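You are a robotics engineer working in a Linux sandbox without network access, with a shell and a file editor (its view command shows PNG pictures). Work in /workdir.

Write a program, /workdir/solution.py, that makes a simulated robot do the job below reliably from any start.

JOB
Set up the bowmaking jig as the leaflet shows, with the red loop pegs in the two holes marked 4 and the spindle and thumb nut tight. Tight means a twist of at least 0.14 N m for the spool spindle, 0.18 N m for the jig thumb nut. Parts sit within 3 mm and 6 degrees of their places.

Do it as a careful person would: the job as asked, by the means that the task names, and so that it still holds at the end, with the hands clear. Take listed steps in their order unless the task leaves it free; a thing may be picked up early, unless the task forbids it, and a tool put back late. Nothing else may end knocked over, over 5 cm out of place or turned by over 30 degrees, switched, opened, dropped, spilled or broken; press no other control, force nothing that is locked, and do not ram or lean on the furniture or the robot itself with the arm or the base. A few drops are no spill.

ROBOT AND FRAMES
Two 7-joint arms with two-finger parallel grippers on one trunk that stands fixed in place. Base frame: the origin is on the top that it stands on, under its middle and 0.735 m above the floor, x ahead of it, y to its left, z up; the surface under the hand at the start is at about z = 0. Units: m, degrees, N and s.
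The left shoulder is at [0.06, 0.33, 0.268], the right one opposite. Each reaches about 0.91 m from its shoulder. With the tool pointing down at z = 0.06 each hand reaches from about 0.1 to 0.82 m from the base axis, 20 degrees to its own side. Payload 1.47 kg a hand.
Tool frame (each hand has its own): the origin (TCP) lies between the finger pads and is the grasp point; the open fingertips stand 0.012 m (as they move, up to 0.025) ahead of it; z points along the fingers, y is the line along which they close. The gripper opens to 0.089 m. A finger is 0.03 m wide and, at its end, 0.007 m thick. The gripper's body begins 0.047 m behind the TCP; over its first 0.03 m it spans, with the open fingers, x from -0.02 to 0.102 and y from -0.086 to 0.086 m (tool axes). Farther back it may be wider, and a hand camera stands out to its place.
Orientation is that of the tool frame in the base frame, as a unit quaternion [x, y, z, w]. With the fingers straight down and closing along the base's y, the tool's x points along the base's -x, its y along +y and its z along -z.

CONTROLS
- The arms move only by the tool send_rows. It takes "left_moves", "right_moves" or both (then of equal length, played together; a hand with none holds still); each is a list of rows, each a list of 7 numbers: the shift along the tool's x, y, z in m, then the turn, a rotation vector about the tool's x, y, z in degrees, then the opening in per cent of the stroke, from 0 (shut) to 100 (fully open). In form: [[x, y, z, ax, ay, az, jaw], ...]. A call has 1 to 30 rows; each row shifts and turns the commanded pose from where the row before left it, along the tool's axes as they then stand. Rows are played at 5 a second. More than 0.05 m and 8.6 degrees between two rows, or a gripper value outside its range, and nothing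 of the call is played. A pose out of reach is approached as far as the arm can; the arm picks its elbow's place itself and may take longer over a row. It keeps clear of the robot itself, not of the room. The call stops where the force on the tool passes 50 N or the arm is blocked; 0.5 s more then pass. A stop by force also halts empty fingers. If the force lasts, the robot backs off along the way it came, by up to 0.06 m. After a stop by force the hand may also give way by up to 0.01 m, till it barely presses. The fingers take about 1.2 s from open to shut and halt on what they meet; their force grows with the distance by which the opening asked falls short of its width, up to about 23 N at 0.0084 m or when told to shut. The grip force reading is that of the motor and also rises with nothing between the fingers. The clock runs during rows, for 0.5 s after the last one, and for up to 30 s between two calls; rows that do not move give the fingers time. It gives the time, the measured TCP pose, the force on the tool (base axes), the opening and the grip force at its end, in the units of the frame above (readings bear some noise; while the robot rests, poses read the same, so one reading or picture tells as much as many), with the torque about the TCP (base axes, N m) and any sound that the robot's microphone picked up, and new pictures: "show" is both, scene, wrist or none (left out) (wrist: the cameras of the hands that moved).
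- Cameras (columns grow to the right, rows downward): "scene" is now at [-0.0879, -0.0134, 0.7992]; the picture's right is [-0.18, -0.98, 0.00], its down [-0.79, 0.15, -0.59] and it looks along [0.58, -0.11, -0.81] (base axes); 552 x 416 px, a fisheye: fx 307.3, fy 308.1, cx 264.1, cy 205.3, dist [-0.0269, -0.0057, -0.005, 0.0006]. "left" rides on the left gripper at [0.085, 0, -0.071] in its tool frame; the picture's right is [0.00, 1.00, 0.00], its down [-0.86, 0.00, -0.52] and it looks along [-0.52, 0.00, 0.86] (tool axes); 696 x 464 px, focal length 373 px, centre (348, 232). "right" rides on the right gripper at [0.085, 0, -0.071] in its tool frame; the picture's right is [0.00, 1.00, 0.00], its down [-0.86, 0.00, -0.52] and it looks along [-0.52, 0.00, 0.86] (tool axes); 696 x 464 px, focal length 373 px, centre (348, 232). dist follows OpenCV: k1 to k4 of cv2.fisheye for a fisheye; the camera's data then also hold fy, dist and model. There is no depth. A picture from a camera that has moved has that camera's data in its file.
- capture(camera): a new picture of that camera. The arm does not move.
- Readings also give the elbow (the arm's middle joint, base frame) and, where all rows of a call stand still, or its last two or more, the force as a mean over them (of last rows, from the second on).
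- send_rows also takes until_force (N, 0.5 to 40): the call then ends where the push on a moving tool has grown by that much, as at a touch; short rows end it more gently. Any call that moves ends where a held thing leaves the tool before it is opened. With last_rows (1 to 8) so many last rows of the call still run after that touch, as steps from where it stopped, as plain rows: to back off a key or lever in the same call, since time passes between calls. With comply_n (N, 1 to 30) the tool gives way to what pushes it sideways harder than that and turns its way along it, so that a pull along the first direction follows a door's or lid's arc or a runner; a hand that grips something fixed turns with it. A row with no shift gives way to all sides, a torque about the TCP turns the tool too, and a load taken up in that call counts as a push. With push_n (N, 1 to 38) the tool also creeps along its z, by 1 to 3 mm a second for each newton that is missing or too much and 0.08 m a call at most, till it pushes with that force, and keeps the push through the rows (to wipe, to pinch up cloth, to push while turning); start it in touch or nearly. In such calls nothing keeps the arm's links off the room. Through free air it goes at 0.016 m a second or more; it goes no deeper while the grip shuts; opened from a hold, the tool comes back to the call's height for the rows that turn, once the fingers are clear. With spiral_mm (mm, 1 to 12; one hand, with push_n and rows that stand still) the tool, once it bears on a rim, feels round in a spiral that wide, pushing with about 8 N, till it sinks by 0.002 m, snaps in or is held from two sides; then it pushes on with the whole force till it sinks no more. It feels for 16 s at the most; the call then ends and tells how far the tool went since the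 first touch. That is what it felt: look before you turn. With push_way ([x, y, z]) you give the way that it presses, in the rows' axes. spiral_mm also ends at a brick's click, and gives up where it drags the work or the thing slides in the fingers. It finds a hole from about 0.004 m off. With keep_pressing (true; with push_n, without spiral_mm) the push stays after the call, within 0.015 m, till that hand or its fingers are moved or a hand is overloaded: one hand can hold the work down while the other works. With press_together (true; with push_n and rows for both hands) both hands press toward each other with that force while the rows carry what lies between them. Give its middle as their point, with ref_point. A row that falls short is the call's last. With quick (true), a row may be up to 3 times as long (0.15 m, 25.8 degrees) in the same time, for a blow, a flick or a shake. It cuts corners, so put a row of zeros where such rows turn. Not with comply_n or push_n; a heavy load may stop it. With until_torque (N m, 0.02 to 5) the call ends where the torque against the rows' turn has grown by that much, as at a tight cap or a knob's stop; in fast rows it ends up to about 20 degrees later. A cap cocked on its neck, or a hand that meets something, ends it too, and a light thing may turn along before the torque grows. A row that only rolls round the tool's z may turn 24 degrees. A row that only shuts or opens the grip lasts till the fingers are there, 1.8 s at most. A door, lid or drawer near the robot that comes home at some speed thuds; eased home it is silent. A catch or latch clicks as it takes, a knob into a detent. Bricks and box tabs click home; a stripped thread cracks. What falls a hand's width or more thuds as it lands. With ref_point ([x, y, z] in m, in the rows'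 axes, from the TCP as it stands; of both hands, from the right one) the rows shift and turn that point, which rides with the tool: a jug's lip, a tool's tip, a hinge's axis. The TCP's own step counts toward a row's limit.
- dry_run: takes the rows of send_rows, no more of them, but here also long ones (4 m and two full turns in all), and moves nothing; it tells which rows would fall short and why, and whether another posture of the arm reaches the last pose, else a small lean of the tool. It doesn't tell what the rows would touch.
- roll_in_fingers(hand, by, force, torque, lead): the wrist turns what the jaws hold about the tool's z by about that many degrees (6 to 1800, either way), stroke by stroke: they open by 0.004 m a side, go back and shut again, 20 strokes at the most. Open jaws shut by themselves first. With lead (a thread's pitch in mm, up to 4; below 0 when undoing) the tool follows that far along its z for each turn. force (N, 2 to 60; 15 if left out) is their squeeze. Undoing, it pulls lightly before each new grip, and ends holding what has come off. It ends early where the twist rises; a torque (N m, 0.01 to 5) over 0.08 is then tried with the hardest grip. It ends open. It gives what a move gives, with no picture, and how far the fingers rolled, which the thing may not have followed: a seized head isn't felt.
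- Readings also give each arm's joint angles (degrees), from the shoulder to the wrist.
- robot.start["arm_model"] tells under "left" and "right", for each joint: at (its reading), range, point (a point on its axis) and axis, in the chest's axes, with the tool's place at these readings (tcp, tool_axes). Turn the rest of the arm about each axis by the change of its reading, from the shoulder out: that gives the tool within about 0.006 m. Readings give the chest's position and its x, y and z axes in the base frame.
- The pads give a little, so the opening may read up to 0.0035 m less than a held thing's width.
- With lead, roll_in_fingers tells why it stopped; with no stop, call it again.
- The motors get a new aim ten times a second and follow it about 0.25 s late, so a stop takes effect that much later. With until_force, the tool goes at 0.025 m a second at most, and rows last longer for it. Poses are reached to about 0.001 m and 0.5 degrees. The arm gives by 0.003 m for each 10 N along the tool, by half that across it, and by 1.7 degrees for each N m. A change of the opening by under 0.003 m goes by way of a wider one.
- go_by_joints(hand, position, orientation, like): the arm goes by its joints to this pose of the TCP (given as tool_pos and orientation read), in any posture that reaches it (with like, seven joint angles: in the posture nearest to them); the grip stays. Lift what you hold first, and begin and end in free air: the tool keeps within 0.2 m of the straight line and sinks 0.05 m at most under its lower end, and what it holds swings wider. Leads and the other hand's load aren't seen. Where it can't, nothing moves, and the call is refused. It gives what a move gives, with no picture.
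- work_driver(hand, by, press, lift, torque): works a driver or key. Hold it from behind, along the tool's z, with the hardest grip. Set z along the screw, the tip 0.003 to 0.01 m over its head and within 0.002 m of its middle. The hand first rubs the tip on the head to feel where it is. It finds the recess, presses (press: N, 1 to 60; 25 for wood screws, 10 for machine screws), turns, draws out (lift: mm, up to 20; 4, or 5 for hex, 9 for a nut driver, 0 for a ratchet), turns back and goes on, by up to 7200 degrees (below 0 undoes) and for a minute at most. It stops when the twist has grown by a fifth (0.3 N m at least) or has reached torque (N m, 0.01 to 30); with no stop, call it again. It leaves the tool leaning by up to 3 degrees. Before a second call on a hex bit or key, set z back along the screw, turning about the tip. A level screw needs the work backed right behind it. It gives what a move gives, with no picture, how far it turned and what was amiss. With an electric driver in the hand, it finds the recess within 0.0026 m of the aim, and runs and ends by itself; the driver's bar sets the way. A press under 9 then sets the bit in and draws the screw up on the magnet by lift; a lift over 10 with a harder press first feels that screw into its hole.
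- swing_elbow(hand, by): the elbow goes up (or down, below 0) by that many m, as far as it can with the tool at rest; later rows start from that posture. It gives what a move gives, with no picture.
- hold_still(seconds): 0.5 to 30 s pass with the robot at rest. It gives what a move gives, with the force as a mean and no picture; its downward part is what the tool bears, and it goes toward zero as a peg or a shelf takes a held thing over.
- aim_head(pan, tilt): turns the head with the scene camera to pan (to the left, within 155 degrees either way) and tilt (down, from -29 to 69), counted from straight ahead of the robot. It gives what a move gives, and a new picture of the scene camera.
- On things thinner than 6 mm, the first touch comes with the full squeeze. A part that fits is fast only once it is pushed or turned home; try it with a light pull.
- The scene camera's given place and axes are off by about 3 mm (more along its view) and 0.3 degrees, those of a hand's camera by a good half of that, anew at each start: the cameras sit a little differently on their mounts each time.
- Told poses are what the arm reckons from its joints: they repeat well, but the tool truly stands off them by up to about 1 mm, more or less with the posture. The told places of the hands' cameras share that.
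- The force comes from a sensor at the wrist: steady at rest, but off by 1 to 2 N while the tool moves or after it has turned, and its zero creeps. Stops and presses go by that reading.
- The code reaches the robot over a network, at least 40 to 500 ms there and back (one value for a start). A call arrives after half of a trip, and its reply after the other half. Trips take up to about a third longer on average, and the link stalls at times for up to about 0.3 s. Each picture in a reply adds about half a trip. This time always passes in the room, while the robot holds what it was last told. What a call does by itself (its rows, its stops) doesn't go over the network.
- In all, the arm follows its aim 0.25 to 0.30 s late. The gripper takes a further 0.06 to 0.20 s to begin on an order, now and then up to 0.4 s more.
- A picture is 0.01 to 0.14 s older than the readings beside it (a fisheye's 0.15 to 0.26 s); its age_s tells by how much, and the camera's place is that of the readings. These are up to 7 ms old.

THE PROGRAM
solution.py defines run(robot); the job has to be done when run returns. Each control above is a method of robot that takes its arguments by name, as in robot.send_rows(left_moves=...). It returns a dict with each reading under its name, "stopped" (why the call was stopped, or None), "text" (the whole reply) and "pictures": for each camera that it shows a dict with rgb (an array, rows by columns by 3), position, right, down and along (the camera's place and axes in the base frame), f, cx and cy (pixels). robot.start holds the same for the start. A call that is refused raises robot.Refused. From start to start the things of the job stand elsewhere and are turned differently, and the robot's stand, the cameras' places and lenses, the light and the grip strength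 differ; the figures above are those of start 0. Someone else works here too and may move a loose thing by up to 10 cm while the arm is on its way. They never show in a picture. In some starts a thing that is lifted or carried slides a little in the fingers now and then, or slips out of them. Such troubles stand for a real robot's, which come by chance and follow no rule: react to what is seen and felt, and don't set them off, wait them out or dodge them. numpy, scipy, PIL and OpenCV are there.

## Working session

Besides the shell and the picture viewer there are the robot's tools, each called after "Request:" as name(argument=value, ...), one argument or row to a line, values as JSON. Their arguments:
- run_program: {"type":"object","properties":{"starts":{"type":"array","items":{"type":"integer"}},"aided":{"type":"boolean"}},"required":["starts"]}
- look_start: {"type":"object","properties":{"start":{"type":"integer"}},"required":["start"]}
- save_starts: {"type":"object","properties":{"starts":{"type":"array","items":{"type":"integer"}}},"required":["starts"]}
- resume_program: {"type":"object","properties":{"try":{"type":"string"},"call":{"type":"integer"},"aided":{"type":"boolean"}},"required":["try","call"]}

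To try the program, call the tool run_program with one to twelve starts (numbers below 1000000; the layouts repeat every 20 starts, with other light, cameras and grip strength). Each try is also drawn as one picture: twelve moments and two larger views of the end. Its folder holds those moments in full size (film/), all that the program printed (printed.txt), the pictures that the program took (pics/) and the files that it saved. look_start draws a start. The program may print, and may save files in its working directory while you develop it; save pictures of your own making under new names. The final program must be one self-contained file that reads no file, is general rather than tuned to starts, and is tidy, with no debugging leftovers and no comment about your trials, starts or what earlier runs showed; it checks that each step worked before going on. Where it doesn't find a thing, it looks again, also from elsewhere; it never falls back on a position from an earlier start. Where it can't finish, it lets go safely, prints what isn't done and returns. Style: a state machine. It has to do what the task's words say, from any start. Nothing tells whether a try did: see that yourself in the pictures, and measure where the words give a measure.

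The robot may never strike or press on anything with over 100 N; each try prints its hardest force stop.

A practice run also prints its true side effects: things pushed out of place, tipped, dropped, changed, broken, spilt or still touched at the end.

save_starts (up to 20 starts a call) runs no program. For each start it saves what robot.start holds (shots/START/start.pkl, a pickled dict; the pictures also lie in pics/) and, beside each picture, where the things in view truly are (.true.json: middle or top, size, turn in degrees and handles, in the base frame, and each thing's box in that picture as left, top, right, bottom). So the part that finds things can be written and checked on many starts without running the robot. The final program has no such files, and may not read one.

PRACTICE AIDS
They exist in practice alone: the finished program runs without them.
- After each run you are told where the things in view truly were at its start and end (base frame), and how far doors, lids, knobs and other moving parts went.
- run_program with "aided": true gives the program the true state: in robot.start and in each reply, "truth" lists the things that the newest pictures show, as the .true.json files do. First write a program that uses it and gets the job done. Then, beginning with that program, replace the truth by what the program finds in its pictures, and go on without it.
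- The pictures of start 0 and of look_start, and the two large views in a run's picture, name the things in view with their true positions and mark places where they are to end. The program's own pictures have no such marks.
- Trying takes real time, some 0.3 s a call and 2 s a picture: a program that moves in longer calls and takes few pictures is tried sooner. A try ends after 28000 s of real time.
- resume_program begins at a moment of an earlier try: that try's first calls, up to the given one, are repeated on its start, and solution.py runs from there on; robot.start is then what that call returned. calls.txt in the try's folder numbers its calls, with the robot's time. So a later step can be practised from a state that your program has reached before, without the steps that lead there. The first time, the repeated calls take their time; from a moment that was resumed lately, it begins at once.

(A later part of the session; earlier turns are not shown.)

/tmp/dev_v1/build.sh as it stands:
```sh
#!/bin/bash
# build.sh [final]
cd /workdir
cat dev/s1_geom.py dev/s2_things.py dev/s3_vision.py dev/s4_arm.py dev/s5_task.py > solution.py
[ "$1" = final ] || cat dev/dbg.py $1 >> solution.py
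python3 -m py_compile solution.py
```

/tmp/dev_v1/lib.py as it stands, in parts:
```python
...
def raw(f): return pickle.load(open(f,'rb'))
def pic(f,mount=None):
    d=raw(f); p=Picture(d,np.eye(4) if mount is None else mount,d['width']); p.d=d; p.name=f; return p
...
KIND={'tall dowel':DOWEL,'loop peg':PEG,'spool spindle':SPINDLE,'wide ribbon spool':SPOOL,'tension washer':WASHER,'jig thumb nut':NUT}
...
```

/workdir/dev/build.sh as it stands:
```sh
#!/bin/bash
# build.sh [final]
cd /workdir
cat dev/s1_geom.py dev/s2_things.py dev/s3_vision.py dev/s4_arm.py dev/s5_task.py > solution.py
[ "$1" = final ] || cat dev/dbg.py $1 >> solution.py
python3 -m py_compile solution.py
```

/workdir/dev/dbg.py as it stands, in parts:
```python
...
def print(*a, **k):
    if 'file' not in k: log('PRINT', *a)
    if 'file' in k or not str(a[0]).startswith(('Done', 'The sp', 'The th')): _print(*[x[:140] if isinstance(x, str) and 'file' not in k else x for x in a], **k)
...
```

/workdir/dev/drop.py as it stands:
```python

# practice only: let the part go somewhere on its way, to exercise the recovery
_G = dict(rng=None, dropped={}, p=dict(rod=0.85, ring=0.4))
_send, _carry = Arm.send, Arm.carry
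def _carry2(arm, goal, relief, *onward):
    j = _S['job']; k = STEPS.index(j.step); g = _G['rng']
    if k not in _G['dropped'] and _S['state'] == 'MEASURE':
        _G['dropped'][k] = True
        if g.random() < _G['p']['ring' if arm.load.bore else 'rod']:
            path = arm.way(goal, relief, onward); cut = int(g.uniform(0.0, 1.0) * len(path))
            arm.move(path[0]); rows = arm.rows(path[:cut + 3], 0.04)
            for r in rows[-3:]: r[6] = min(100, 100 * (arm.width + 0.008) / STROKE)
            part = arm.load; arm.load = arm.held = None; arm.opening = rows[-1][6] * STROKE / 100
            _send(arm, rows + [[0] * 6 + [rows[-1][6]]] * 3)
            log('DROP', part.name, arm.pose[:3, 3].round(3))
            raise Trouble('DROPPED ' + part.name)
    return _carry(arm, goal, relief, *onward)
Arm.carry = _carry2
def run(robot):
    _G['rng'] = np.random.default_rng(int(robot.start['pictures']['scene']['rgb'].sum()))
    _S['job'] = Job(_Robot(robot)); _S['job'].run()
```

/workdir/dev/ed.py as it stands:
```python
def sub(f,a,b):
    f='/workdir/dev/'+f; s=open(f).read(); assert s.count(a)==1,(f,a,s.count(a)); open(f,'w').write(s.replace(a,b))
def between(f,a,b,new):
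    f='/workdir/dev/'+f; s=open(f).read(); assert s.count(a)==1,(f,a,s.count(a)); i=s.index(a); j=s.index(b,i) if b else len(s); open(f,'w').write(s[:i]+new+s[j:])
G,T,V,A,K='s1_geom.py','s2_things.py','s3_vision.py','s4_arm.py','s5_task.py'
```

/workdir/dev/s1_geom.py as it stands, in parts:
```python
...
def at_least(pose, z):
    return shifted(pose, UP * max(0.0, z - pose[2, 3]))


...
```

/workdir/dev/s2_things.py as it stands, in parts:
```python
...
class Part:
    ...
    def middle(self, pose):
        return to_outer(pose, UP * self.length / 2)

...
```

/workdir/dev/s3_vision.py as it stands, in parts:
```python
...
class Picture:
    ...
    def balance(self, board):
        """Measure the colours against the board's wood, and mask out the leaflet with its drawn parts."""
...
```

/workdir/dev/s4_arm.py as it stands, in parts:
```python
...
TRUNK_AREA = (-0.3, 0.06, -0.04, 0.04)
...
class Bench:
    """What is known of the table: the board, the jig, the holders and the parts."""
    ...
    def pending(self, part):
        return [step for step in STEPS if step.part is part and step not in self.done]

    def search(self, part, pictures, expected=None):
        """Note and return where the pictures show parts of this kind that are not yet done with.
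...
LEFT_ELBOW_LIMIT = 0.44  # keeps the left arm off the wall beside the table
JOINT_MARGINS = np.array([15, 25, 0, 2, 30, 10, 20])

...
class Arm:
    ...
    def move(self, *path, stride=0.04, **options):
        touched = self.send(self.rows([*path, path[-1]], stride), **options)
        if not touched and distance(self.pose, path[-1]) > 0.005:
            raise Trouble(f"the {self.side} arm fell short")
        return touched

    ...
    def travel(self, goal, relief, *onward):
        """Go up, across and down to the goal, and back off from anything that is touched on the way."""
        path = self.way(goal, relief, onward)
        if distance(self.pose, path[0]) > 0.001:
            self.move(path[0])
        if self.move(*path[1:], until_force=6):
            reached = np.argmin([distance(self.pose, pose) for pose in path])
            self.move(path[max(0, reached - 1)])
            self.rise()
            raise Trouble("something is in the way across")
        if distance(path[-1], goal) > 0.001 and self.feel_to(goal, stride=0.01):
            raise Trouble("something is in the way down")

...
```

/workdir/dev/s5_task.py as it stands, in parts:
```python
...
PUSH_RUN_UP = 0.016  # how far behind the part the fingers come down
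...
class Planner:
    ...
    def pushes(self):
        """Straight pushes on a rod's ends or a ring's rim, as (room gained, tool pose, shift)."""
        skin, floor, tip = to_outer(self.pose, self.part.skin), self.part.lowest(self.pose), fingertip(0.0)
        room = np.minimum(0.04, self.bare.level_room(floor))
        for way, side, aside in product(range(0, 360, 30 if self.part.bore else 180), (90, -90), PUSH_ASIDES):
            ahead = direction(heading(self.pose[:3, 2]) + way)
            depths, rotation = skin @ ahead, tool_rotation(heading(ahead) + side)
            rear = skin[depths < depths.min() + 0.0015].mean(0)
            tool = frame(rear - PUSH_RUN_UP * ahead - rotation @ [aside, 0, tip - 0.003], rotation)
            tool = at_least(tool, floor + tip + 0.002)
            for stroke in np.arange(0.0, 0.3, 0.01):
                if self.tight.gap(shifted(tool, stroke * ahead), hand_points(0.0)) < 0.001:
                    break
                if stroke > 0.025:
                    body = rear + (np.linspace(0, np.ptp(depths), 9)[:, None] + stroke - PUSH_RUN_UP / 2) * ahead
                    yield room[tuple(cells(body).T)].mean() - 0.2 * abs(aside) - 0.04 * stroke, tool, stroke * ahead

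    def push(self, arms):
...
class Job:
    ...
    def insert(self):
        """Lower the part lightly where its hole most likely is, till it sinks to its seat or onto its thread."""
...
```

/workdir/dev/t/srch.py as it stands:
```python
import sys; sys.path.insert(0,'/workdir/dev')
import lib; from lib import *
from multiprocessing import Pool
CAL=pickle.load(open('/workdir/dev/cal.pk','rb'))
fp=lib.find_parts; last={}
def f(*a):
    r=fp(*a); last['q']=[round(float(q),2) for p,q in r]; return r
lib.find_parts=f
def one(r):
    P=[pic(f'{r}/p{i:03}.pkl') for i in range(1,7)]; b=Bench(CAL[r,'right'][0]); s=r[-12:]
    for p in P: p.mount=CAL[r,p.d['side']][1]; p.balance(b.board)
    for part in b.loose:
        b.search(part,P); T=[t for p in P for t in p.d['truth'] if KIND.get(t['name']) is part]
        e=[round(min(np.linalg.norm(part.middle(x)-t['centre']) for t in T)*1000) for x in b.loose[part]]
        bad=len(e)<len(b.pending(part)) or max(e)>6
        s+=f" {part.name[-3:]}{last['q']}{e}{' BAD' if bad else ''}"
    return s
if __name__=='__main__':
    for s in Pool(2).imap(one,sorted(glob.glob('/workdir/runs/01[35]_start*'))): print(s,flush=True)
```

```bash
cd /workdir; cat > solution.py <<'E'
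import cv2
def run(robot):
    for s in (0.5,1.0,2.0):
        r=robot.hold_still(seconds=s); print({k:r[k] for k in r if 'force' in k and 'grip' not in k or 'torque' in k}, r['right_tool_pos'])
    p=robot.aim_head(pan=22,tilt=45)['pictures']['scene']['rgb']; cv2.imwrite('sc.png',cv2.resize(p[...,::-1],None,fx=2,fy=2))
E
grep -h "travelled" runs/02[02]*/log.txt | sed 's/.*F \[//; s/\]//' | python3 -c "
import sys,numpy as np
F=np.array([[float(x) for x in l.split()] for l in sys.stdin]); n=np.linalg.norm(F,axis=1); print(len(n),np.percentile(n,[50,90,99,100]))"
```

```text
981 [0.31622777 0.64807407 2.46960944 4.87852437]
```

Request:
resume_program(
  try="024_start113",
  call=181,
)

```text
start 113: the program ran to its end; ended at 415 s after 4 calls; force stops 0; side effects: none; picture: runs/026_start113/film.png
truly, at the start (base frame, m): tall dowel middle [0.431, 0.31, 0.072], turned -90.0 degrees; tall dowel middle [0.431, 0.25, 0.072], turned -90.0 degrees; loop peg middle [0.261, 0.18, 0.047], turned -90.0 degrees; loop peg middle [0.261, 0.12, 0.047], turned -90.0 degrees; wide ribbon spool middle [0.179, -0.07, 0.03], turned 85.0 degrees; tension washer middle [0.236, -0.2, 0.014], turned -2.0 degrees; spool spindle middle [0.361, -0.394, 0.047], turned -9.0 degrees; jig thumb nut middle [0.185, 0.008, 0.015], turned 118.0 degrees; bowmaking jig middle [0.38, -0.01, 0.027], turned -90.0 degrees; jig project board middle [0.448, -0.01, 0.015], turned -90.0 degrees; leaflet middle [0.634, -0.01, 0.142], turned -90.0 degrees
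truly, at the end (base frame, m): tall dowel middle [0.533, 0.287, 0.014], turned 0.0 degrees; tall dowel middle [0.371, 0.03, 0.078], turned -75.0 degrees; loop peg middle [0.261, 0.18, 0.047], turned -90.0 degrees; loop peg middle [0.261, 0.12, 0.047], turned -90.0 degrees; wide ribbon spool middle [0.179, -0.07, 0.03], turned 85.0 degrees; tension washer middle [0.236, -0.2, 0.014], turned -2.0 degrees; jig thumb nut middle [0.185, 0.008, 0.015], turned 118.0 degrees; jig project board middle [0.448, -0.01, 0.015], turned -90.0 degrees; bowmaking jig middle [0.38, -0.01, 0.027], turned -90.0 degrees; leaflet middle [0.634, -0.01, 0.142], turned -90.0 degrees; thin jute mesh roll middle [0.588, 0.57, 0.031], turned 0.0 degrees
{'left_wrist_force': [-0.4, 0.1, -0.2], 'left_mean force': [-0.33, 0.04, -0.2], 'left_torque': [-0.02, -0.06, -0.02], 'right_wrist_force': [-0.5, -1.8, 5.2], 'right_mean force': [-0.49, -1.82, 5.3], 'right_torque': [0.05, 0.02, 0.14]} [0.4674, 0.2165, 0.1558]
{'left_wrist_force': [-0.3, 0.1, -0.2], 'left_mean force': [-0.28, 0.07, -0.17], 'left_torque': [-0.02, -0.05, -0.02], 'right_wrist_force': [-0.6, -1.9, 5.2], 'right_mean force': [-0.61, -1.91, 5.26], 'right_torque': [0.06, 0.0, 0.14]} [0.4674, 0.2165, 0.1558]
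{'left_wrist_force': [-0.4, 0.1, -0.1], 'left_mean force': [-0.29, 0.05, -0.17], 'left_torque': [-0.02, -0.05, -0.02], 'right_wrist_force': [-0.8, -1.9, 5.1], 'right_mean force': [-0.67, -1.89, 5.12], 'right_torque': [0.07, -0.03, 0.13]} [0.4674, 0.2165, 0.1558]
```

```bash
cd /workdir; cp dev/final_v1.py solution.py; ls runs/026_start113
```

```text
calls.txt
film
film.png
pics
printed.txt
sc.png
solution.py
```

View /workdir/runs/026_start113/sc.png

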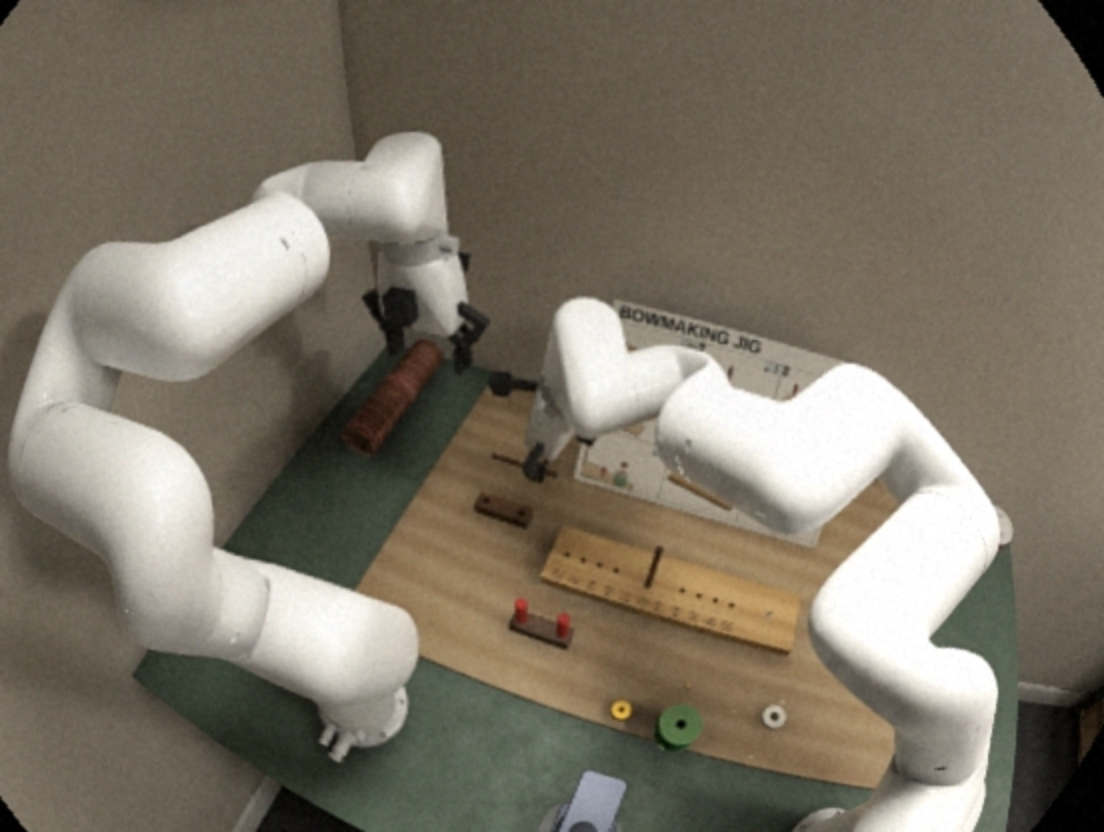

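```bash
cd /workdir; grep -H "travelled" runs/02[02]*/log.txt | python3 -c "
import sys,re,numpy as np
for l in sys.stdin:
    F=np.array([float(x) for x in l.split('F [')[1].strip().strip(']').split()])
    if np.linalg.norm(F)>1.8: print(l.strip()[5:140])"
```

```text
020_start23/log.txt:[511s c254]   travelled [0.568 0.003 0.171] F [-1.3 -2.2 -0.8]
020_start23/log.txt:[931s c400]   travelled [ 0.378 -0.027  0.14 ] F [-1.  -2.2 -1.3]
020_start23/log.txt:[966s c420]   travelled [ 0.43  -0.115  0.163] F [-2.1 -3.2 -2.1]
020_start56/log.txt:[554s c254]   travelled [ 0.524 -0.077  0.173] F [ 1.3 -2.4  3.5]
022_start100/log.txt:[123s c60]   travelled [0.505 0.225 0.197] F [ 0.6 -0.2 -1.9]
022_start100/log.txt:[274s c139]   travelled [0.504 0.203 0.197] F [ 0.4  0.1 -2.5]
022_start100/log.txt:[466s c243]   travelled [ 0.445 -0.042  0.168] F [ 0.3 -0.3 -2.1]
022_start100/log.txt:[1176s c623]   travelled [0.441 0.078 0.169] F [ 0.5 -0.2 -2.1]
022_start100/log.txt:[1319s c695]   travelled [ 0.298 -0.03   0.063] F [-0.4 -1.   2.5]
022_start100/log.txt:[1833s c914]   travelled [ 0.296 -0.13   0.105] F [-0.4  0.1  2. ]
022_start102/log.txt:[124s c60]   travelled [0.505 0.127 0.197] F [-0.3  3.4 -3.1]
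022_start102/log.txt:[236s c114]   travelled [0.506 0.186 0.198] F [-0.6  3.8 -3. ]
022_start102/log.txt:[285s c136]   travelled [0.391 0.149 0.129] F [-0.3  3.5 -2.9]
022_start102/log.txt:[686s c326]   travelled [ 0.591 -0.012  0.209] F [ 2.9  0.6 -0.5]
022_start109/log.txt:[143s c60]   travelled [0.505 0.226 0.196] F [ 1.  -1.8 -1.1]
022_start109/log.txt:[271s c114]   travelled [0.496 0.144 0.166] F [ 0.3 -2.1 -0.7]
022_start109/log.txt:[316s c133]   travelled [0.404 0.031 0.157] F [-2.   0.9  1.1]
022_start109/log.txt:[975s c442]   travelled [0.474 0.095 0.169] F [ 1.1 -1.4 -1. ]
022_start109/log.txt:[1142s c514]   travelled [ 0.297 -0.032  0.065] F [-0.1  1.3  1.8]
```

```bash
cd /workdir/dev; export OMP_NUM_THREADS=1 OPENBLAS_NUM_THREADS=1; python3 - <<'E'
from ed import *
sub(A,"if self.move(*path[1:], until_force=6):","if self.move(*path[1:], until_force=TRAVEL_FORCE):")
sub(A,"JOINT_MARGINS = np.array","TRAVEL_FORCE = 10  # counts as a touch; a turn of the wrist alone changes the reading by several N\nJOINT_MARGINS = np.array")
sub(K,"tool = at_least(tool, floor + tip + 0.002)","tool = at_least(tool, floor + tip + 0.003)")
E
awk 'length>120 {print FILENAME": "FNR": "length}' s*.py
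(python3 t/plan.py 0 1 2 3 4 5 6 7 8 9 > /tmp/p1.txt &  python3 t/plan.py 10 11 12 13 14 15 16 17 18 19 > /tmp/p2.txt; wait); cat /tmp/p1.txt /tmp/p2.txt | grep -c .; cat /tmp/p1.txt /tmp/p2.txt | grep "NONE\|NOVIEW\|TABLE" | cut -c1-260
```

```text
20
4 dowe l -15/0 g0,12>0/0 | dowe l -15/0 g-6,12>0/0 | loop r 60/0 g0,12>0/0 | loop l -45/0 g0,12>0/0 | spin l -15/0 g0,12>0/0 | spoo r -15/0 g0,9>0/0 | wash l 0/6 g11,22>TABLE[ 0.22 -0.06]t30 -60/0 | thum l -30/0 g0,21>0/0
5 dowe l 0/0 g0,12>0/0 | dowe l 0/0 g-6,12>0/0 | loop r 75/0 g0,12>0/0 | loop l -30/0 g0,12>0/0 | spin r 0/0 g0,12>0/0 | spoo l 0/1 g0,9>TABLE[ 0.24 -0.08]t15 -60/0 | wash r 30/0 g0,22>0/0 | thum r 75/0 g0,21>0/0
6 dowe l -15/0 g0,12>0/0 | dowe l 0/0 g-6,12>0/0 | loop r 60/0 g0,12>0/0 | loop l -30/0 g0,12>0/0 | spin r -180/41 g11,21>TABLE[ 0.46 -0.39]t0 -90/60 | spoo r 15/0 g0,9>0/0 | wash r 75/0 g0,22>0/0 | thum l -60/0 g0,21>0/0
8 dowe l 0/0 g0,12>0/0 | dowe l 0/0 g-6,12>0/0 | loop l -30/0 g0,12>0/0 | loop l -15/0 g0,12>0/0 | spin r 75/0 g0,12>0/0 | spoo r 0/0 g0,9>0/0 | wash r 0/5 g11,22>TABLE[0.29 0.04]t30 60/0 | thum r 45/0 g0,21>0/0
11 dowe l 0/0 g0,12>0/0 | dowe l 0/0 g-6,12>0/0 | loop r 75/0 g0,12>0/0 | loop l -30/0 g0,12>0/0 | spin r 0/0 g0,12>0/0 | spoo r 15/0 g0,9>0/0 | wash r 0/0 g0,22>0/0 | thum l 0/12 g0,22>TABLE[ 0.24 -0.08]t30 -60/0
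19 dowe l -15/0 g0,12>0/0 | dowe l -15/0 g-6,12>0/0 | loop r 60/0 g0,12>0/0 | loop l -45/0 g0,12>0/0 | spin r -15/0 g0,12>0/0 | spoo r 60/0 g0,9>0/0 | wash l -60/0 g0,22>0/0 | thum r -15/15 g11,21>TABLE[ 0.46 -0.44]t15 -30/0 5s
```

```bash
cd /workdir/dev; export OMP_NUM_THREADS=1 OPENBLAS_NUM_THREADS=1; timeout 570 python3 t/srch.py > /tmp/srch.txt; grep -c . /tmp/srch.txt; grep BAD /tmp/srch.txt | cut -c1-220
```

```text
24
/013_start19 wel[0.51, 0.32, 0.31][2, 12] BAD peg[0.72, 0.7][1, 1] dle[0.71][1] ool[0.51][2] her[0.51, 0.34][1] nut[0.69][1]
/013_start21 wel[0.4, 0.24, 0.15][1] BAD peg[0.58, 0.55][1, 2] dle[0.59][1] ool[0.61][2] her[0.56, 0.26][2] nut[0.53][1]
/015_start10 wel[0.35, 0.22, 0.13][4] BAD peg[0.56, 0.54][2, 2] dle[0.46][1] ool[0.46][1] her[0.57, 0.34][1] nut[0.42][1]
/015_start12 wel[0.54, 0.3, 0.12][8, 3] BAD peg[0.75, 0.69][2, 1] dle[0.57, 0.14][1] ool[0.51][1] her[0.59, 0.29][2] nut[0.62][2]
/015_start15 wel[0.55, 0.37, 0.13][2, 4] peg[0.7, 0.63][2, 1] dle[0.5][2] ool[0.51][1] her[0.61, 0.37][2] nut[0.25][7] BAD
/015_start36 wel[0.49, 0.32, 0.14][1, 9] BAD peg[0.7, 0.57][1, 0] dle[0.62][1] ool[0.64][1] her[0.64, 0.39][1] nut[0.6][0]
/015_start53 wel[0.32, 0.18, 0.09][3] BAD peg[0.64, 0.6][2, 2] dle[0.66, 0.07][2] ool[0.52][1] her[0.62, 0.3][1] nut[0.56][1]
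```

```bash
cd /workdir/dev; export OMP_NUM_THREADS=1 OPENBLAS_NUM_THREADS=1; cat > t/srch2.py <<'E'
import sys; sys.path.insert(0,'/workdir/dev')
import lib; from lib import *
from multiprocessing import Pool
fp=lib.find_parts; last={}
def f(*a):
    r=fp(*a); last['q']=[round(float(q),2) for p,q in r]; return r
lib.find_parts=f
def one(r):
    M={}
    for fn in sorted(glob.glob(r+'/p*.pkl'))[14:]:
        d=raw(fn)
        if d['board'] is not None: M.setdefault(d['side'],d['mount']); M.setdefault('b',d['board'])
        if len(M)==3: break
    P=[pic(f'{r}/p{i:03}.pkl') for i in range(1,9)]; P=[p for p in P if p.d['state']=='SURVEY']; b=Bench(M['b']); s=r[-12:]
    for p in P: p.mount=M[p.d['side']]; p.balance(b.board)
    for part in b.loose:
        b.search(part,P); T=[t for p in P for t in p.d['truth'] if KIND.get(t['name']) is part]
        e=[round(min(np.linalg.norm(part.middle(x)-t['centre']) for t in T)*1000) for x in b.loose[part]]
        bad=len(e)<len(b.pending(part)) or max(e)>6
        s+=f" {part.name[-3:]}{last['q']}{e}{' BAD' if bad else ''}"
    return s
if __name__=='__main__':
    for s in Pool(2).imap(one,sorted(glob.glob('/workdir/runs/02[02]_start*'))): print(s,flush=True)
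E
timeout 575 python3 t/srch2.py > /tmp/srch2.txt; cut -c1-190 /tmp/srch2.txt
```

```text
/020_start20 wel[0.5, 0.47, 0.13][1, 1] peg[0.64, 0.64][1, 1] dle[0.62][1] ool[0.49][1] her[0.58, 0.14][1] nut[0.57][1]
/020_start22 wel[0.43, 0.35, 0.23][0, 2] peg[0.62, 0.62][3, 1] dle[0.62][1] ool[0.53][1] her[0.56, 0.2][1] nut[0.53][1]
/020_start23 wel[0.47, 0.43, 0.15][1, 0] peg[0.74, 0.73][1, 2] dle[0.69][1] ool[0.58][1] her[0.57, 0.17][1] nut[0.64][0]
/020_start30 wel[0.47, 0.4, 0.1][2, 1] peg[0.7, 0.68][1, 1] dle[0.52][2] ool[0.54][1] her[0.65, 0.2][1] nut[0.42][1]
/020_start45 wel[0.38, 0.35, 0.13][4, 2] peg[0.62, 0.59][3, 3] dle[0.7][1] ool[0.64][1] her[0.63, 0.22][1] nut[0.65][0]
/020_start46 wel[0.51, 0.41, 0.19][2, 2] peg[0.67, 0.67][2, 3] dle[0.63][1] ool[0.6][1] her[0.58, 0.19][2] nut[0.59][1]
/020_start48 wel[0.41, 0.35, 0.11][1, 1] peg[0.65, 0.63][2, 1] dle[0.48][2] ool[0.57][1] her[0.47, 0.13][1] nut[0.49][0]
/020_start51 wel[0.43, 0.36, 0.11][2, 1] peg[0.67, 0.65][2, 2] dle[0.7][1] ool[0.62][1] her[0.64, 0.17][1] nut[0.5][2]
/020_start56 wel[0.43, 0.33, 0.12][1, 2] peg[0.7, 0.58][1, 0] dle[0.52][1] ool[0.49][3] her[0.63, 0.18][0] nut[0.57][0]
/020_start59 wel[0.4, 0.38, 0.12][2, 3] peg[0.74, 0.72][2, 2] dle[0.66][2] ool[0.61][2] her[0.63, 0.12][2] nut[0.67][2]
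/020_start61 wel[0.53, 0.42, 0.09][1, 0] peg[0.64, 0.61][1, 2] dle[0.6][1] ool[0.57][1] her[0.61, 0.34][3] nut[0.62][1]
/020_start64 wel[0.48, 0.36][1, 1] peg[0.67, 0.65][1, 1] dle[0.65][2] ool[0.54][1] her[0.64, 0.18][3] nut[0.61][1]
022_start100 wel[0.53, 0.52, 0.13][1, 1] peg[0.65, 0.6][1, 2] dle[0.66][1] ool[0.58][1] her[0.63, 0.11][1] nut[0.66][0]
022_start102 wel[0.48, 0.38, 0.12][1, 1] peg[0.62, 0.57][1, 2] dle[0.58][1] ool[0.53][1] her[0.52, 0.2][1] nut[0.48][1]
022_start103 wel[0.46, 0.42, 0.17][1, 1] peg[0.69, 0.67][1, 1] dle[0.58][1] ool[0.53][1] her[0.56, 0.12][1] nut[0.57][1]
022_start107 wel[0.53, 0.5, 0.19][1, 1] peg[0.75, 0.74][1, 1] dle[0.7][0] ool[0.6][1] her[0.62, 0.14][0] nut[0.65][1]
022_start109 wel[0.5, 0.46, 0.17][1, 1] peg[0.75, 0.75][1, 1] dle[0.69][1] ool[0.6][2] her[0.62][1] nut[0.71][2]
022_start112 wel[0.47, 0.4][2, 1] peg[0.76, 0.75][1, 1] dle[0.7][1] ool[0.6][1] her[0.65, 0.46][1] nut[0.68][0]
022_start113 wel[0.39, 0.29, 0.08][2, 1] peg[0.59, 0.57][4, 3] dle[0.63][3] ool[0.5][1] her[0.58, 0.12][3] nut[0.56][2]
022_start116 wel[0.42, 0.32, 0.15][1, 15] BAD peg[0.71, 0.65][0, 1] dle[0.45, 0.16][2] ool[0.51][1] her[0.6, 0.16][1] nut[0.55][0]
```

```bash
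cd /workdir/dev; export OMP_NUM_THREADS=1 OPENBLAS_NUM_THREADS=1; python3 - <<'E'
from ed import *
sub(K,'''                if stroke > 0.025:
                    body = rear + (np.linspace(0, np.ptp(depths), 9)[:, None] + stroke - PUSH_RUN_UP / 2) * ahead
''','''                body = rear + (np.linspace(0, np.ptp(depths), 9)[:, None] + stroke - PUSH_RUN_UP / 2) * ahead
                if stroke > 0.025 and body[:, 0].min() > TRUNK_AREA[1]:
''')
E
timeout 500 python3 t/fall.py 012347 0 120 | cut -c1-170; ./build.sh dev/drop.py
```

```text
40 L0 loop peg [-0.061 -0.069 -0.019] h-105 t90: PUSH[0.01 0.03] 1s
60 L0 loop peg [-0.091  0.133 -0.019] h-76 t90: PUSH[-0.01  0.05] 1s
90 L10 spindle [ 0.065 -0.124 -0.016] h-106 t101: PUSH[-0.01 -0.03] 1s
108 L8 thumb nut [-0.035 -0.158  0.013] h-96 t90: PUSH[0.02 0.03] 0s
118 L18 thumb nut [ 0.021 -0.226  0.013] h-172 t90: PUSH[0.01 0.03] 1s
119 L19 thumb nut [ 0.036 -0.212  0.013] h-82 t90: PUSH[0.01 0.03] 0s
[ 0 49 56 15] bad 6 of 120 time max 7 mean 1.8
```

Request:
run_program(
  starts=[114,117,118,119,121,124,125,128],
  aided=true,
)

```text
start 114: the program ran to its end; ended at 1762 s after 725 calls; force stops 0; side effects: none; picture: runs/027_start114/film.png
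truly, at the start (base frame, m): tall dowel middle [0.481, 0.26, 0.072], turned -90.0 degrees; tall dowel middle [0.481, 0.2, 0.072], turned -90.0 degrees; loop peg middle [0.311, 0.13, 0.047], turned -90.0 degrees; loop peg middle [0.311, 0.07, 0.047], turned -90.0 degrees; wide ribbon spool middle [0.255, -0.241, 0.03], turned 177.0 degrees; tension washer middle [0.222, -0.152, 0.014], turned -134.0 degrees; spool spindle middle [0.523, -0.035, 0.047], turned 92.0 degrees; jig thumb nut middle [0.334, -0.277, 0.015], turned -6.0 degrees; bowmaking jig middle [0.43, -0.06, 0.027], turned -90.0 degrees; jig project board middle [0.498, -0.06, 0.015], turned -90.0 degrees; leaflet middle [0.684, -0.06, 0.142], turned -90.0 degrees
truly, at the end (base frame, m): tall dowel middle [0.44, -0.02, 0.078], turned -138.0 degrees; tall dowel middle [0.421, -0.02, 0.078], turned -105.0 degrees; loop peg middle [0.43, 0.081, 0.053], turned 100.0 degrees; loop peg middle [0.43, -0.122, 0.053], turned 148.0 degrees; wide ribbon spool middle [0.431, -0.205, 0.071], turned -129.0 degrees; tension washer middle [0.431, -0.205, 0.097], turned 174.0 degrees; spool spindle middle [0.43, -0.205, 0.074], turned 62.0 degrees; jig thumb nut middle [0.43, -0.205, 0.107], turned -15.0 degrees; thin jute mesh roll middle [0.638, 0.52, 0.031], turned 0.0 degrees
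MEASURE: DROPPED dowel
MEASURE: DROPPED dowel
MEASURE: DROPPED loop peg
MEASURE: DROPPED loop peg
The jig is set up.

start 117: the program ran to its end; ended at 2744 s after 1279 calls; force stops 0; side effects: none; picture: runs/027_start117/film.png
truly, at the start (base frame, m): tall dowel middle [0.431, 0.31, 0.072], turned -90.0 degrees; tall dowel middle [0.431, 0.25, 0.072], turned -90.0 degrees; loop peg middle [0.261, 0.18, 0.047], turned -90.0 degrees; loop peg middle [0.261, 0.12, 0.047], turned -90.0 degrees; wide ribbon spool middle [0.215, -0.254, 0.03], turned 105.0 degrees; tension washer middle [0.493, -0.139, 0.014], turned 178.0 degrees; spool spindle middle [0.386, -0.279, 0.047], turned -173.0 degrees; jig thumb nut middle [0.344, -0.232, 0.015], turned -175.0 degrees; bowmaking jig middle [0.38, -0.01, 0.027], turned -90.0 degrees; leaflet middle [0.634, -0.01, 0.142], turned -90.0 degrees; jig project board middle [0.448, -0.01, 0.015], turned -90.0 degrees
truly, at the end (base frame, m): tall dowel middle [0.389, 0.03, 0.078], turned -84.0 degrees; tall dowel middle [0.372, 0.03, 0.078], turned -79.0 degrees; loop peg middle [0.381, 0.132, 0.053], turned -49.0 degrees; loop peg middle [0.381, -0.072, 0.053], turned -150.0 degrees; wide ribbon spool middle [0.215, -0.254, 0.03], turned 105.0 degrees; tension washer middle [0.493, -0.139, 0.014], turned 178.0 degrees; spool spindle middle [0.383, -0.23, 0.032], turned -177.0 degrees; jig thumb nut middle [0.344, -0.232, 0.015], turned -175.0 degrees; thin jute mesh roll middle [0.588, 0.57, 0.031], turned 0.0 degrees
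MEASURE: DROPPED dowel
MEASURE: the part slipped out of the fingers
CHECK: the dowel is not on its seat
PICK: the part slipped out of the fingers
MEASURE: right hand would fall short: row 10 (row 10: the arm is stretched; short by 0.01 m and 0.0 degrees; another posture of the arm reac
MEASURE: DROPPED loop peg
MEASURE: DROPPED spindle
LOCATE: the spindle is not where it was seen
LOCATE: the spindle is not where it was seen
LOCATE: the spindle is not where it was seen
CHOOSE: no spindle is in sight
CHOOSE: no spindle is in sight
LOCATE: the spindle is not where it was seen
LOCATE: the spindle is not where it was seen
LOCATE: the spindle is not where it was seen
LOCATE: the spindle is not where it was seen
LOCATE: the spindle is not where it was seen
LOCATE: the spindle is not where it was seen
LOCATE: the spindle is not where it was seen
Not done: spindle tight on the stud; spool on the spindle; washer on the spool; thumb nut tight on the spindle.

start 118: the program ran to its end; ended at 1816 s after 901 calls; force stops 0; side effects: none; picture: runs/027_start118/film.png
truly, at the start (base frame, m): tall dowel middle [0.481, 0.36, 0.072], turned -90.0 degrees; tall dowel middle [0.481, 0.3, 0.072], turned -90.0 degrees; loop peg middle [0.311, 0.23, 0.047], turned -90.0 degrees; loop peg middle [0.311, 0.17, 0.047], turned -90.0 degrees; wide ribbon spool middle [0.245, -0.224, 0.03], turned -106.0 degrees; tension washer middle [0.534, -0.177, 0.014], turned 45.0 degrees; spool spindle middle [0.436, -0.207, 0.047], turned -180.0 degrees; jig thumb nut middle [0.498, -0.309, 0.015], turned -143.0 degrees; bowmaking jig middle [0.431, 0.04, 0.027], turned -90.0 degrees; jig project board middle [0.498, 0.04, 0.015], turned -90.0 degrees; leaflet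 middle [0.684, 0.04, 0.142], turned -90.0 degrees
truly, at the end (base frame, m): tall dowel middle [0.44, 0.08, 0.078], turned 140.0 degrees; tall dowel middle [0.421, 0.08, 0.078], turned -169.0 degrees; loop peg middle [0.43, -0.022, 0.053], turned -146.0 degrees; loop peg middle [-0.03, -0.075, 0.008], turned 18.0 degrees; wide ribbon spool middle [0.245, -0.224, 0.03], turned -106.0 degrees; tension washer middle [0.534, -0.177, 0.014], turned 45.0 degrees; spool spindle middle [0.436, -0.207, 0.047], turned -180.0 degrees; jig thumb nut middle [0.498, -0.309, 0.015], turned -143.0 degrees; thin jute mesh roll middle [0.638, 0.62, 0.031], turned 0.0 degrees; bowmaking jig middle [0.431, 0.04, 0.027], turned -90.0 degrees
MEASURE: DROPPED dowel
MEASURE: DROPPED dowel
LOCATE: the dowel is not where it was seen
CHOOSE: no dowel is in sight
PICK: the fingers met something on the way down
LOCATE: the dowel is not where it was seen
CHOOSE: no dowel is in sight
MEASURE: DROPPED loop peg
CHOOSE: no loop peg is in sight
CHOOSE: no loop peg is in sight
CHOOSE: no loop peg is in sight
CHOOSE: no loop peg is in sight
CHOOSE: no loop peg is in sight
CHOOSE: no loop peg is in sight
LOCATE: the loop peg is not where it was seen
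CHOOSE: no loop peg is in sight
CHOOSE: no loop peg is in sight
LOCATE: the loop peg is not where it was seen
CHOOSE: no loop peg is in sight
CHOOSE: no loop peg is in sight
CHOOSE: the loop peg cannot be gripped where it is
Not done: second loop peg in a hole marked 4; spindle tight on the stud; spool on the spindle; washer on the spool; thumb nut tight on the s

start 119: the program ran to its end; ended at 2375 s after 1052 calls; force stops 0; side effects: none; picture: runs/027_start119/film.png
truly, at the start (base frame, m): tall dowel middle [0.431, 0.26, 0.072], turned -90.0 degrees; tall dowel middle [0.431, 0.2, 0.072], turned -90.0 degrees; loop peg middle [0.261, 0.13, 0.047], turned -90.0 degrees; loop peg middle [0.261, 0.07, 0.047], turned -90.0 degrees; wide ribbon spool middle [0.217, -0.046, 0.03], turned -44.0 degrees; tension washer middle [0.252, -0.278, 0.014], turned -36.0 degrees; spool spindle middle [0.302, -0.412, 0.047], turned 28.0 degrees; jig thumb nut middle [0.25, -0.385, 0.015], turned -149.0 degrees; bowmaking jig middle [0.38, -0.06, 0.027], turned -90.0 degrees; jig project board middle [0.448, -0.06, 0.015], turned -90.0 degrees; leaflet middle [0.634, -0.06, 0.142], turned -90.0 degrees
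truly, at the end (base frame, m): tall dowel middle [0.389, -0.02, 0.078], turned -154.0 degrees; tall dowel middle [0.371, -0.02, 0.078], turned -102.0 degrees; loop peg middle [0.38, 0.082, 0.053], turned 18.0 degrees; loop peg middle [0.379, -0.122, 0.053], turned -12.0 degrees; wide ribbon spool middle [0.38, -0.204, 0.071], turned -151.0 degrees; jig thumb nut middle [0.379, -0.205, 0.107], turned -163.0 degrees; thin jute mesh roll middle [0.588, 0.52, 0.031], turned 0.0 degrees
MEASURE: DROPPED dowel
MEASURE: DROPPED dowel
MEASURE: DROPPED loop peg
MEASURE: DROPPED loop peg
INSERT: stopped in row 10 (right hand): the arm was blocked (arm near the robot's body); the commanded pose is now the measured one
MEASURE: DROPPED spindle
MEASURE: DROPPED spool
MEASURE: DROPPED washer
The jig is set up.

start 121: the program ran to its end; ended at 5546 s after 1621 calls; force stops 0; side effects: none; picture: runs/027_start121/film.png
truly, at the start (base frame, m): tall dowel middle [0.431, 0.26, 0.072], turned -90.0 degrees; tall dowel middle [0.431, 0.2, 0.072], turned -90.0 degrees; loop peg middle [0.261, 0.13, 0.047], turned -90.0 degrees; loop peg middle [0.261, 0.07, 0.047], turned -90.0 degrees; wide ribbon spool middle [0.32, -0.438, 0.03], turned 84.0 degrees; tension washer middle [0.173, -0.292, 0.014], turned 25.0 degrees; spool spindle middle [0.504, -0.048, 0.047], turned -169.0 degrees; jig thumb nut middle [0.265, -0.281, 0.015], turned 61.0 degrees; leaflet middle [0.634, -0.06, 0.142], turned -90.0 degrees; bowmaking jig middle [0.38, -0.06, 0.027], turned -90.0 degrees; jig project board middle [0.448, -0.06, 0.015], turned -90.0 degrees
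truly, at the end (base frame, m): tall dowel middle [0.39, -0.024, 0.078], turned -27.0 degrees; tall dowel middle [0.372, -0.024, 0.078], turned -75.0 degrees; loop peg middle [0.38, 0.078, 0.053], turned -3.0 degrees; loop peg middle [0.38, -0.125, 0.053], turned -148.0 degrees; wide ribbon spool middle [0.38, -0.209, 0.071], turned 91.0 degrees; tension washer middle [0.381, -0.209, 0.097], turned 71.0 degrees; spool spindle middle [0.381, -0.209, 0.074], turned 124.0 degrees; jig thumb nut middle [0.381, -0.209, 0.107], turned 146.0 degrees; thin jute mesh roll middle [0.588, 0.52, 0.031], turned 0.0 degrees
MEASURE: DROPPED dowel
MEASURE: left hand would fall short: row 8, 9, 10, 11, 12 (row 8: joint 5, 6 at its end (1 is at the shoulder); short by 0.032 m and 17.0 de
MEASURE: DROPPED loop peg
CHOOSE: the washer cannot be gripped where it is
MEASURE: DROPPED washer
MEASURE: the part slipped out of the fingers
MEASURE: DROPPED thumb nut
TIGHTEN: the thumb nut does not get tight
SCREW: the thread does not take
SCREW: the thread does not take
SCREW: the thread does not take
SCREW: the thread does not take
SCREW: the thread does not take
SCREW: the thread does not take
SCREW: the thread does not take
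SCREW: the thread does not take
SCREW: the thread does not take
SCREW: the thread does not take
Not done: thumb nut tight on the spindle.

start 124: the program ran to its end; ended at 2146 s after 1089 calls; force stops 0; side effects: none; picture: runs/027_start124/film.png
truly, at the start (base frame, m): tall dowel middle [0.431, 0.26, 0.072], turned -90.0 degrees; tall dowel middle [0.431, 0.2, 0.072], turned -90.0 degrees; loop peg middle [0.261, 0.13, 0.047], turned -90.0 degrees; loop peg middle [0.261, 0.07, 0.047], turned -90.0 degrees; wide ribbon spool middle [0.39, -0.449, 0.03], turned -141.0 degrees; tension washer middle [0.153, -0.192, 0.011], turned -28.0 degrees; spool spindle middle [0.198, -0.25, 0.047], turned 75.0 degrees; jig thumb nut middle [0.202, -0.325, 0.015], turned 141.0 degrees; bowmaking jig middle [0.38, -0.06, 0.027], turned -90.0 degrees; jig project board middle [0.448, -0.06, 0.015], turned -90.0 degrees; leaflet middle [0.634, -0.06, 0.142], turned -90.0 degrees
truly, at the end (base frame, m): tall dowel middle [0.389, -0.02, 0.078], turned 171.0 degrees; tall dowel middle [0.371, -0.02, 0.078], turned -102.0 degrees; loop peg middle [0.381, 0.081, 0.053], turned 148.0 degrees; loop peg middle [0.38, -0.121, 0.053], turned -150.0 degrees; wide ribbon spool middle [0.38, -0.205, 0.071], turned -100.0 degrees; tension washer middle [0.38, -0.205, 0.097], turned -10.0 degrees; spool spindle middle [0.379, -0.205, 0.074], turned -124.0 degrees; jig thumb nut middle [0.379, -0.205, 0.107], turned 150.0 degrees; thin jute mesh roll middle [0.588, 0.52, 0.031], turned 0.0 degrees
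MEASURE: DROPPED dowel
MEASURE: DROPPED dowel
MEASURE: DROPPED loop peg
MEASURE: DROPPED spindle
MEASURE: DROPPED spool
The jig is set up.

start 125: the program ran to its end; ended at 2456 s after 1003 calls; force stops 0; side effects: none; picture: runs/027_start125/film.png
truly, at the start (base frame, m): tall dowel middle [0.431, 0.36, 0.072], turned -90.0 degrees; tall dowel middle [0.431, 0.3, 0.072], turned -90.0 degrees; loop peg middle [0.261, 0.23, 0.047], turned -90.0 degrees; loop peg middle [0.261, 0.17, 0.047], turned -90.0 degrees; wide ribbon spool middle [0.148, -0.134, 0.027], turned -116.0 degrees; tension washer middle [0.381, -0.217, 0.014], turned -8.0 degrees; spool spindle middle [0.361, -0.298, 0.047], turned -51.0 degrees; jig thumb nut middle [0.274, 0.028, 0.015], turned 52.0 degrees; bowmaking jig middle [0.381, 0.04, 0.027], turned -90.0 degrees; leaflet middle [0.634, 0.04, 0.142], turned -90.0 degrees; jig project board middle [0.448, 0.04, 0.015], turned -90.0 degrees
truly, at the end (base frame, m): tall dowel middle [0.389, 0.08, 0.078], turned 172.0 degrees; tall dowel middle [0.371, 0.08, 0.078], turned -33.0 degrees; loop peg middle [0.381, 0.182, 0.053], turned -22.0 degrees; loop peg middle [0.38, -0.022, 0.053], turned 4.0 degrees; wide ribbon spool middle [0.381, -0.105, 0.071], turned 117.0 degrees; tension washer middle [0.38, -0.105, 0.097], turned 98.0 degrees; spool spindle middle [0.38, -0.105, 0.074], turned -58.0 degrees; jig thumb nut middle [0.38, -0.105, 0.107], turned -19.0 degrees; thin jute mesh roll middle [0.588, 0.62, 0.031], turned 0.0 degrees; bowmaking jig middle [0.38, 0.04, 0.027], turned -90.0 degrees
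MEASURE: DROPPED dowel
MEASURE: DROPPED dowel
MEASURE: DROPPED loop peg
MEASURE: DROPPED loop peg
MEASURE: DROPPED spindle
MEASURE: DROPPED washer
MEASURE: DROPPED thumb nut
The jig is set up.

start 128: the program ran to its end; ended at 2344 s after 1023 calls; force stops 0; side effects: none; picture: runs/027_start128/film.png
truly, at the start (base frame, m): tall dowel middle [0.481, 0.36, 0.072], turned -90.0 degrees; tall dowel middle [0.481, 0.3, 0.072], turned -90.0 degrees; loop peg middle [0.311, 0.23, 0.047], turned -90.0 degrees; loop peg middle [0.311, 0.17, 0.047], turned -90.0 degrees; wide ribbon spool middle [0.515, -0.345, 0.03], turned -18.0 degrees; tension washer middle [0.204, 0.018, 0.011], turned -86.0 degrees; spool spindle middle [0.55, 0.054, 0.047], turned 38.0 degrees; jig thumb nut middle [0.265, -0.155, 0.015], turned 75.0 degrees; bowmaking jig middle [0.431, 0.04, 0.027], turned -90.0 degrees; jig project board middle [0.498, 0.04, 0.015], turned -90.0 degrees; leaflet middle [0.684, 0.04, 0.142], turned -90.0 degrees; thin jute mesh roll middle [0.638, 0.62, 0.031], turned 0.0 degrees
truly, at the end (base frame, m): tall dowel middle [0.44, 0.08, 0.078], turned -47.0 degrees; tall dowel middle [0.421, 0.08, 0.078], turned -85.0 degrees; loop peg middle [0.431, 0.182, 0.053], turned -77.0 degrees; loop peg middle [0.43, -0.022, 0.053], turned 12.0 degrees; wide ribbon spool middle [0.431, -0.106, 0.071], turned -25.0 degrees; spool spindle middle [0.43, -0.105, 0.074], turned 23.0 degrees; jig thumb nut middle [0.43, -0.105, 0.107], turned -138.0 degrees; thin jute mesh roll middle [0.638, 0.62, 0.031], turned 0.0 degrees; bowmaking jig middle [0.43, 0.04, 0.027], turned -90.0 degrees
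MEASURE: DROPPED dowel
MEASURE: DROPPED dowel
MEASURE: the left arm fell short
MEASURE: DROPPED loop peg
MEASURE: DROPPED loop peg
MEASURE: DROPPED spindle
MEASURE: DROPPED thumb nut
The jig is set up.
```

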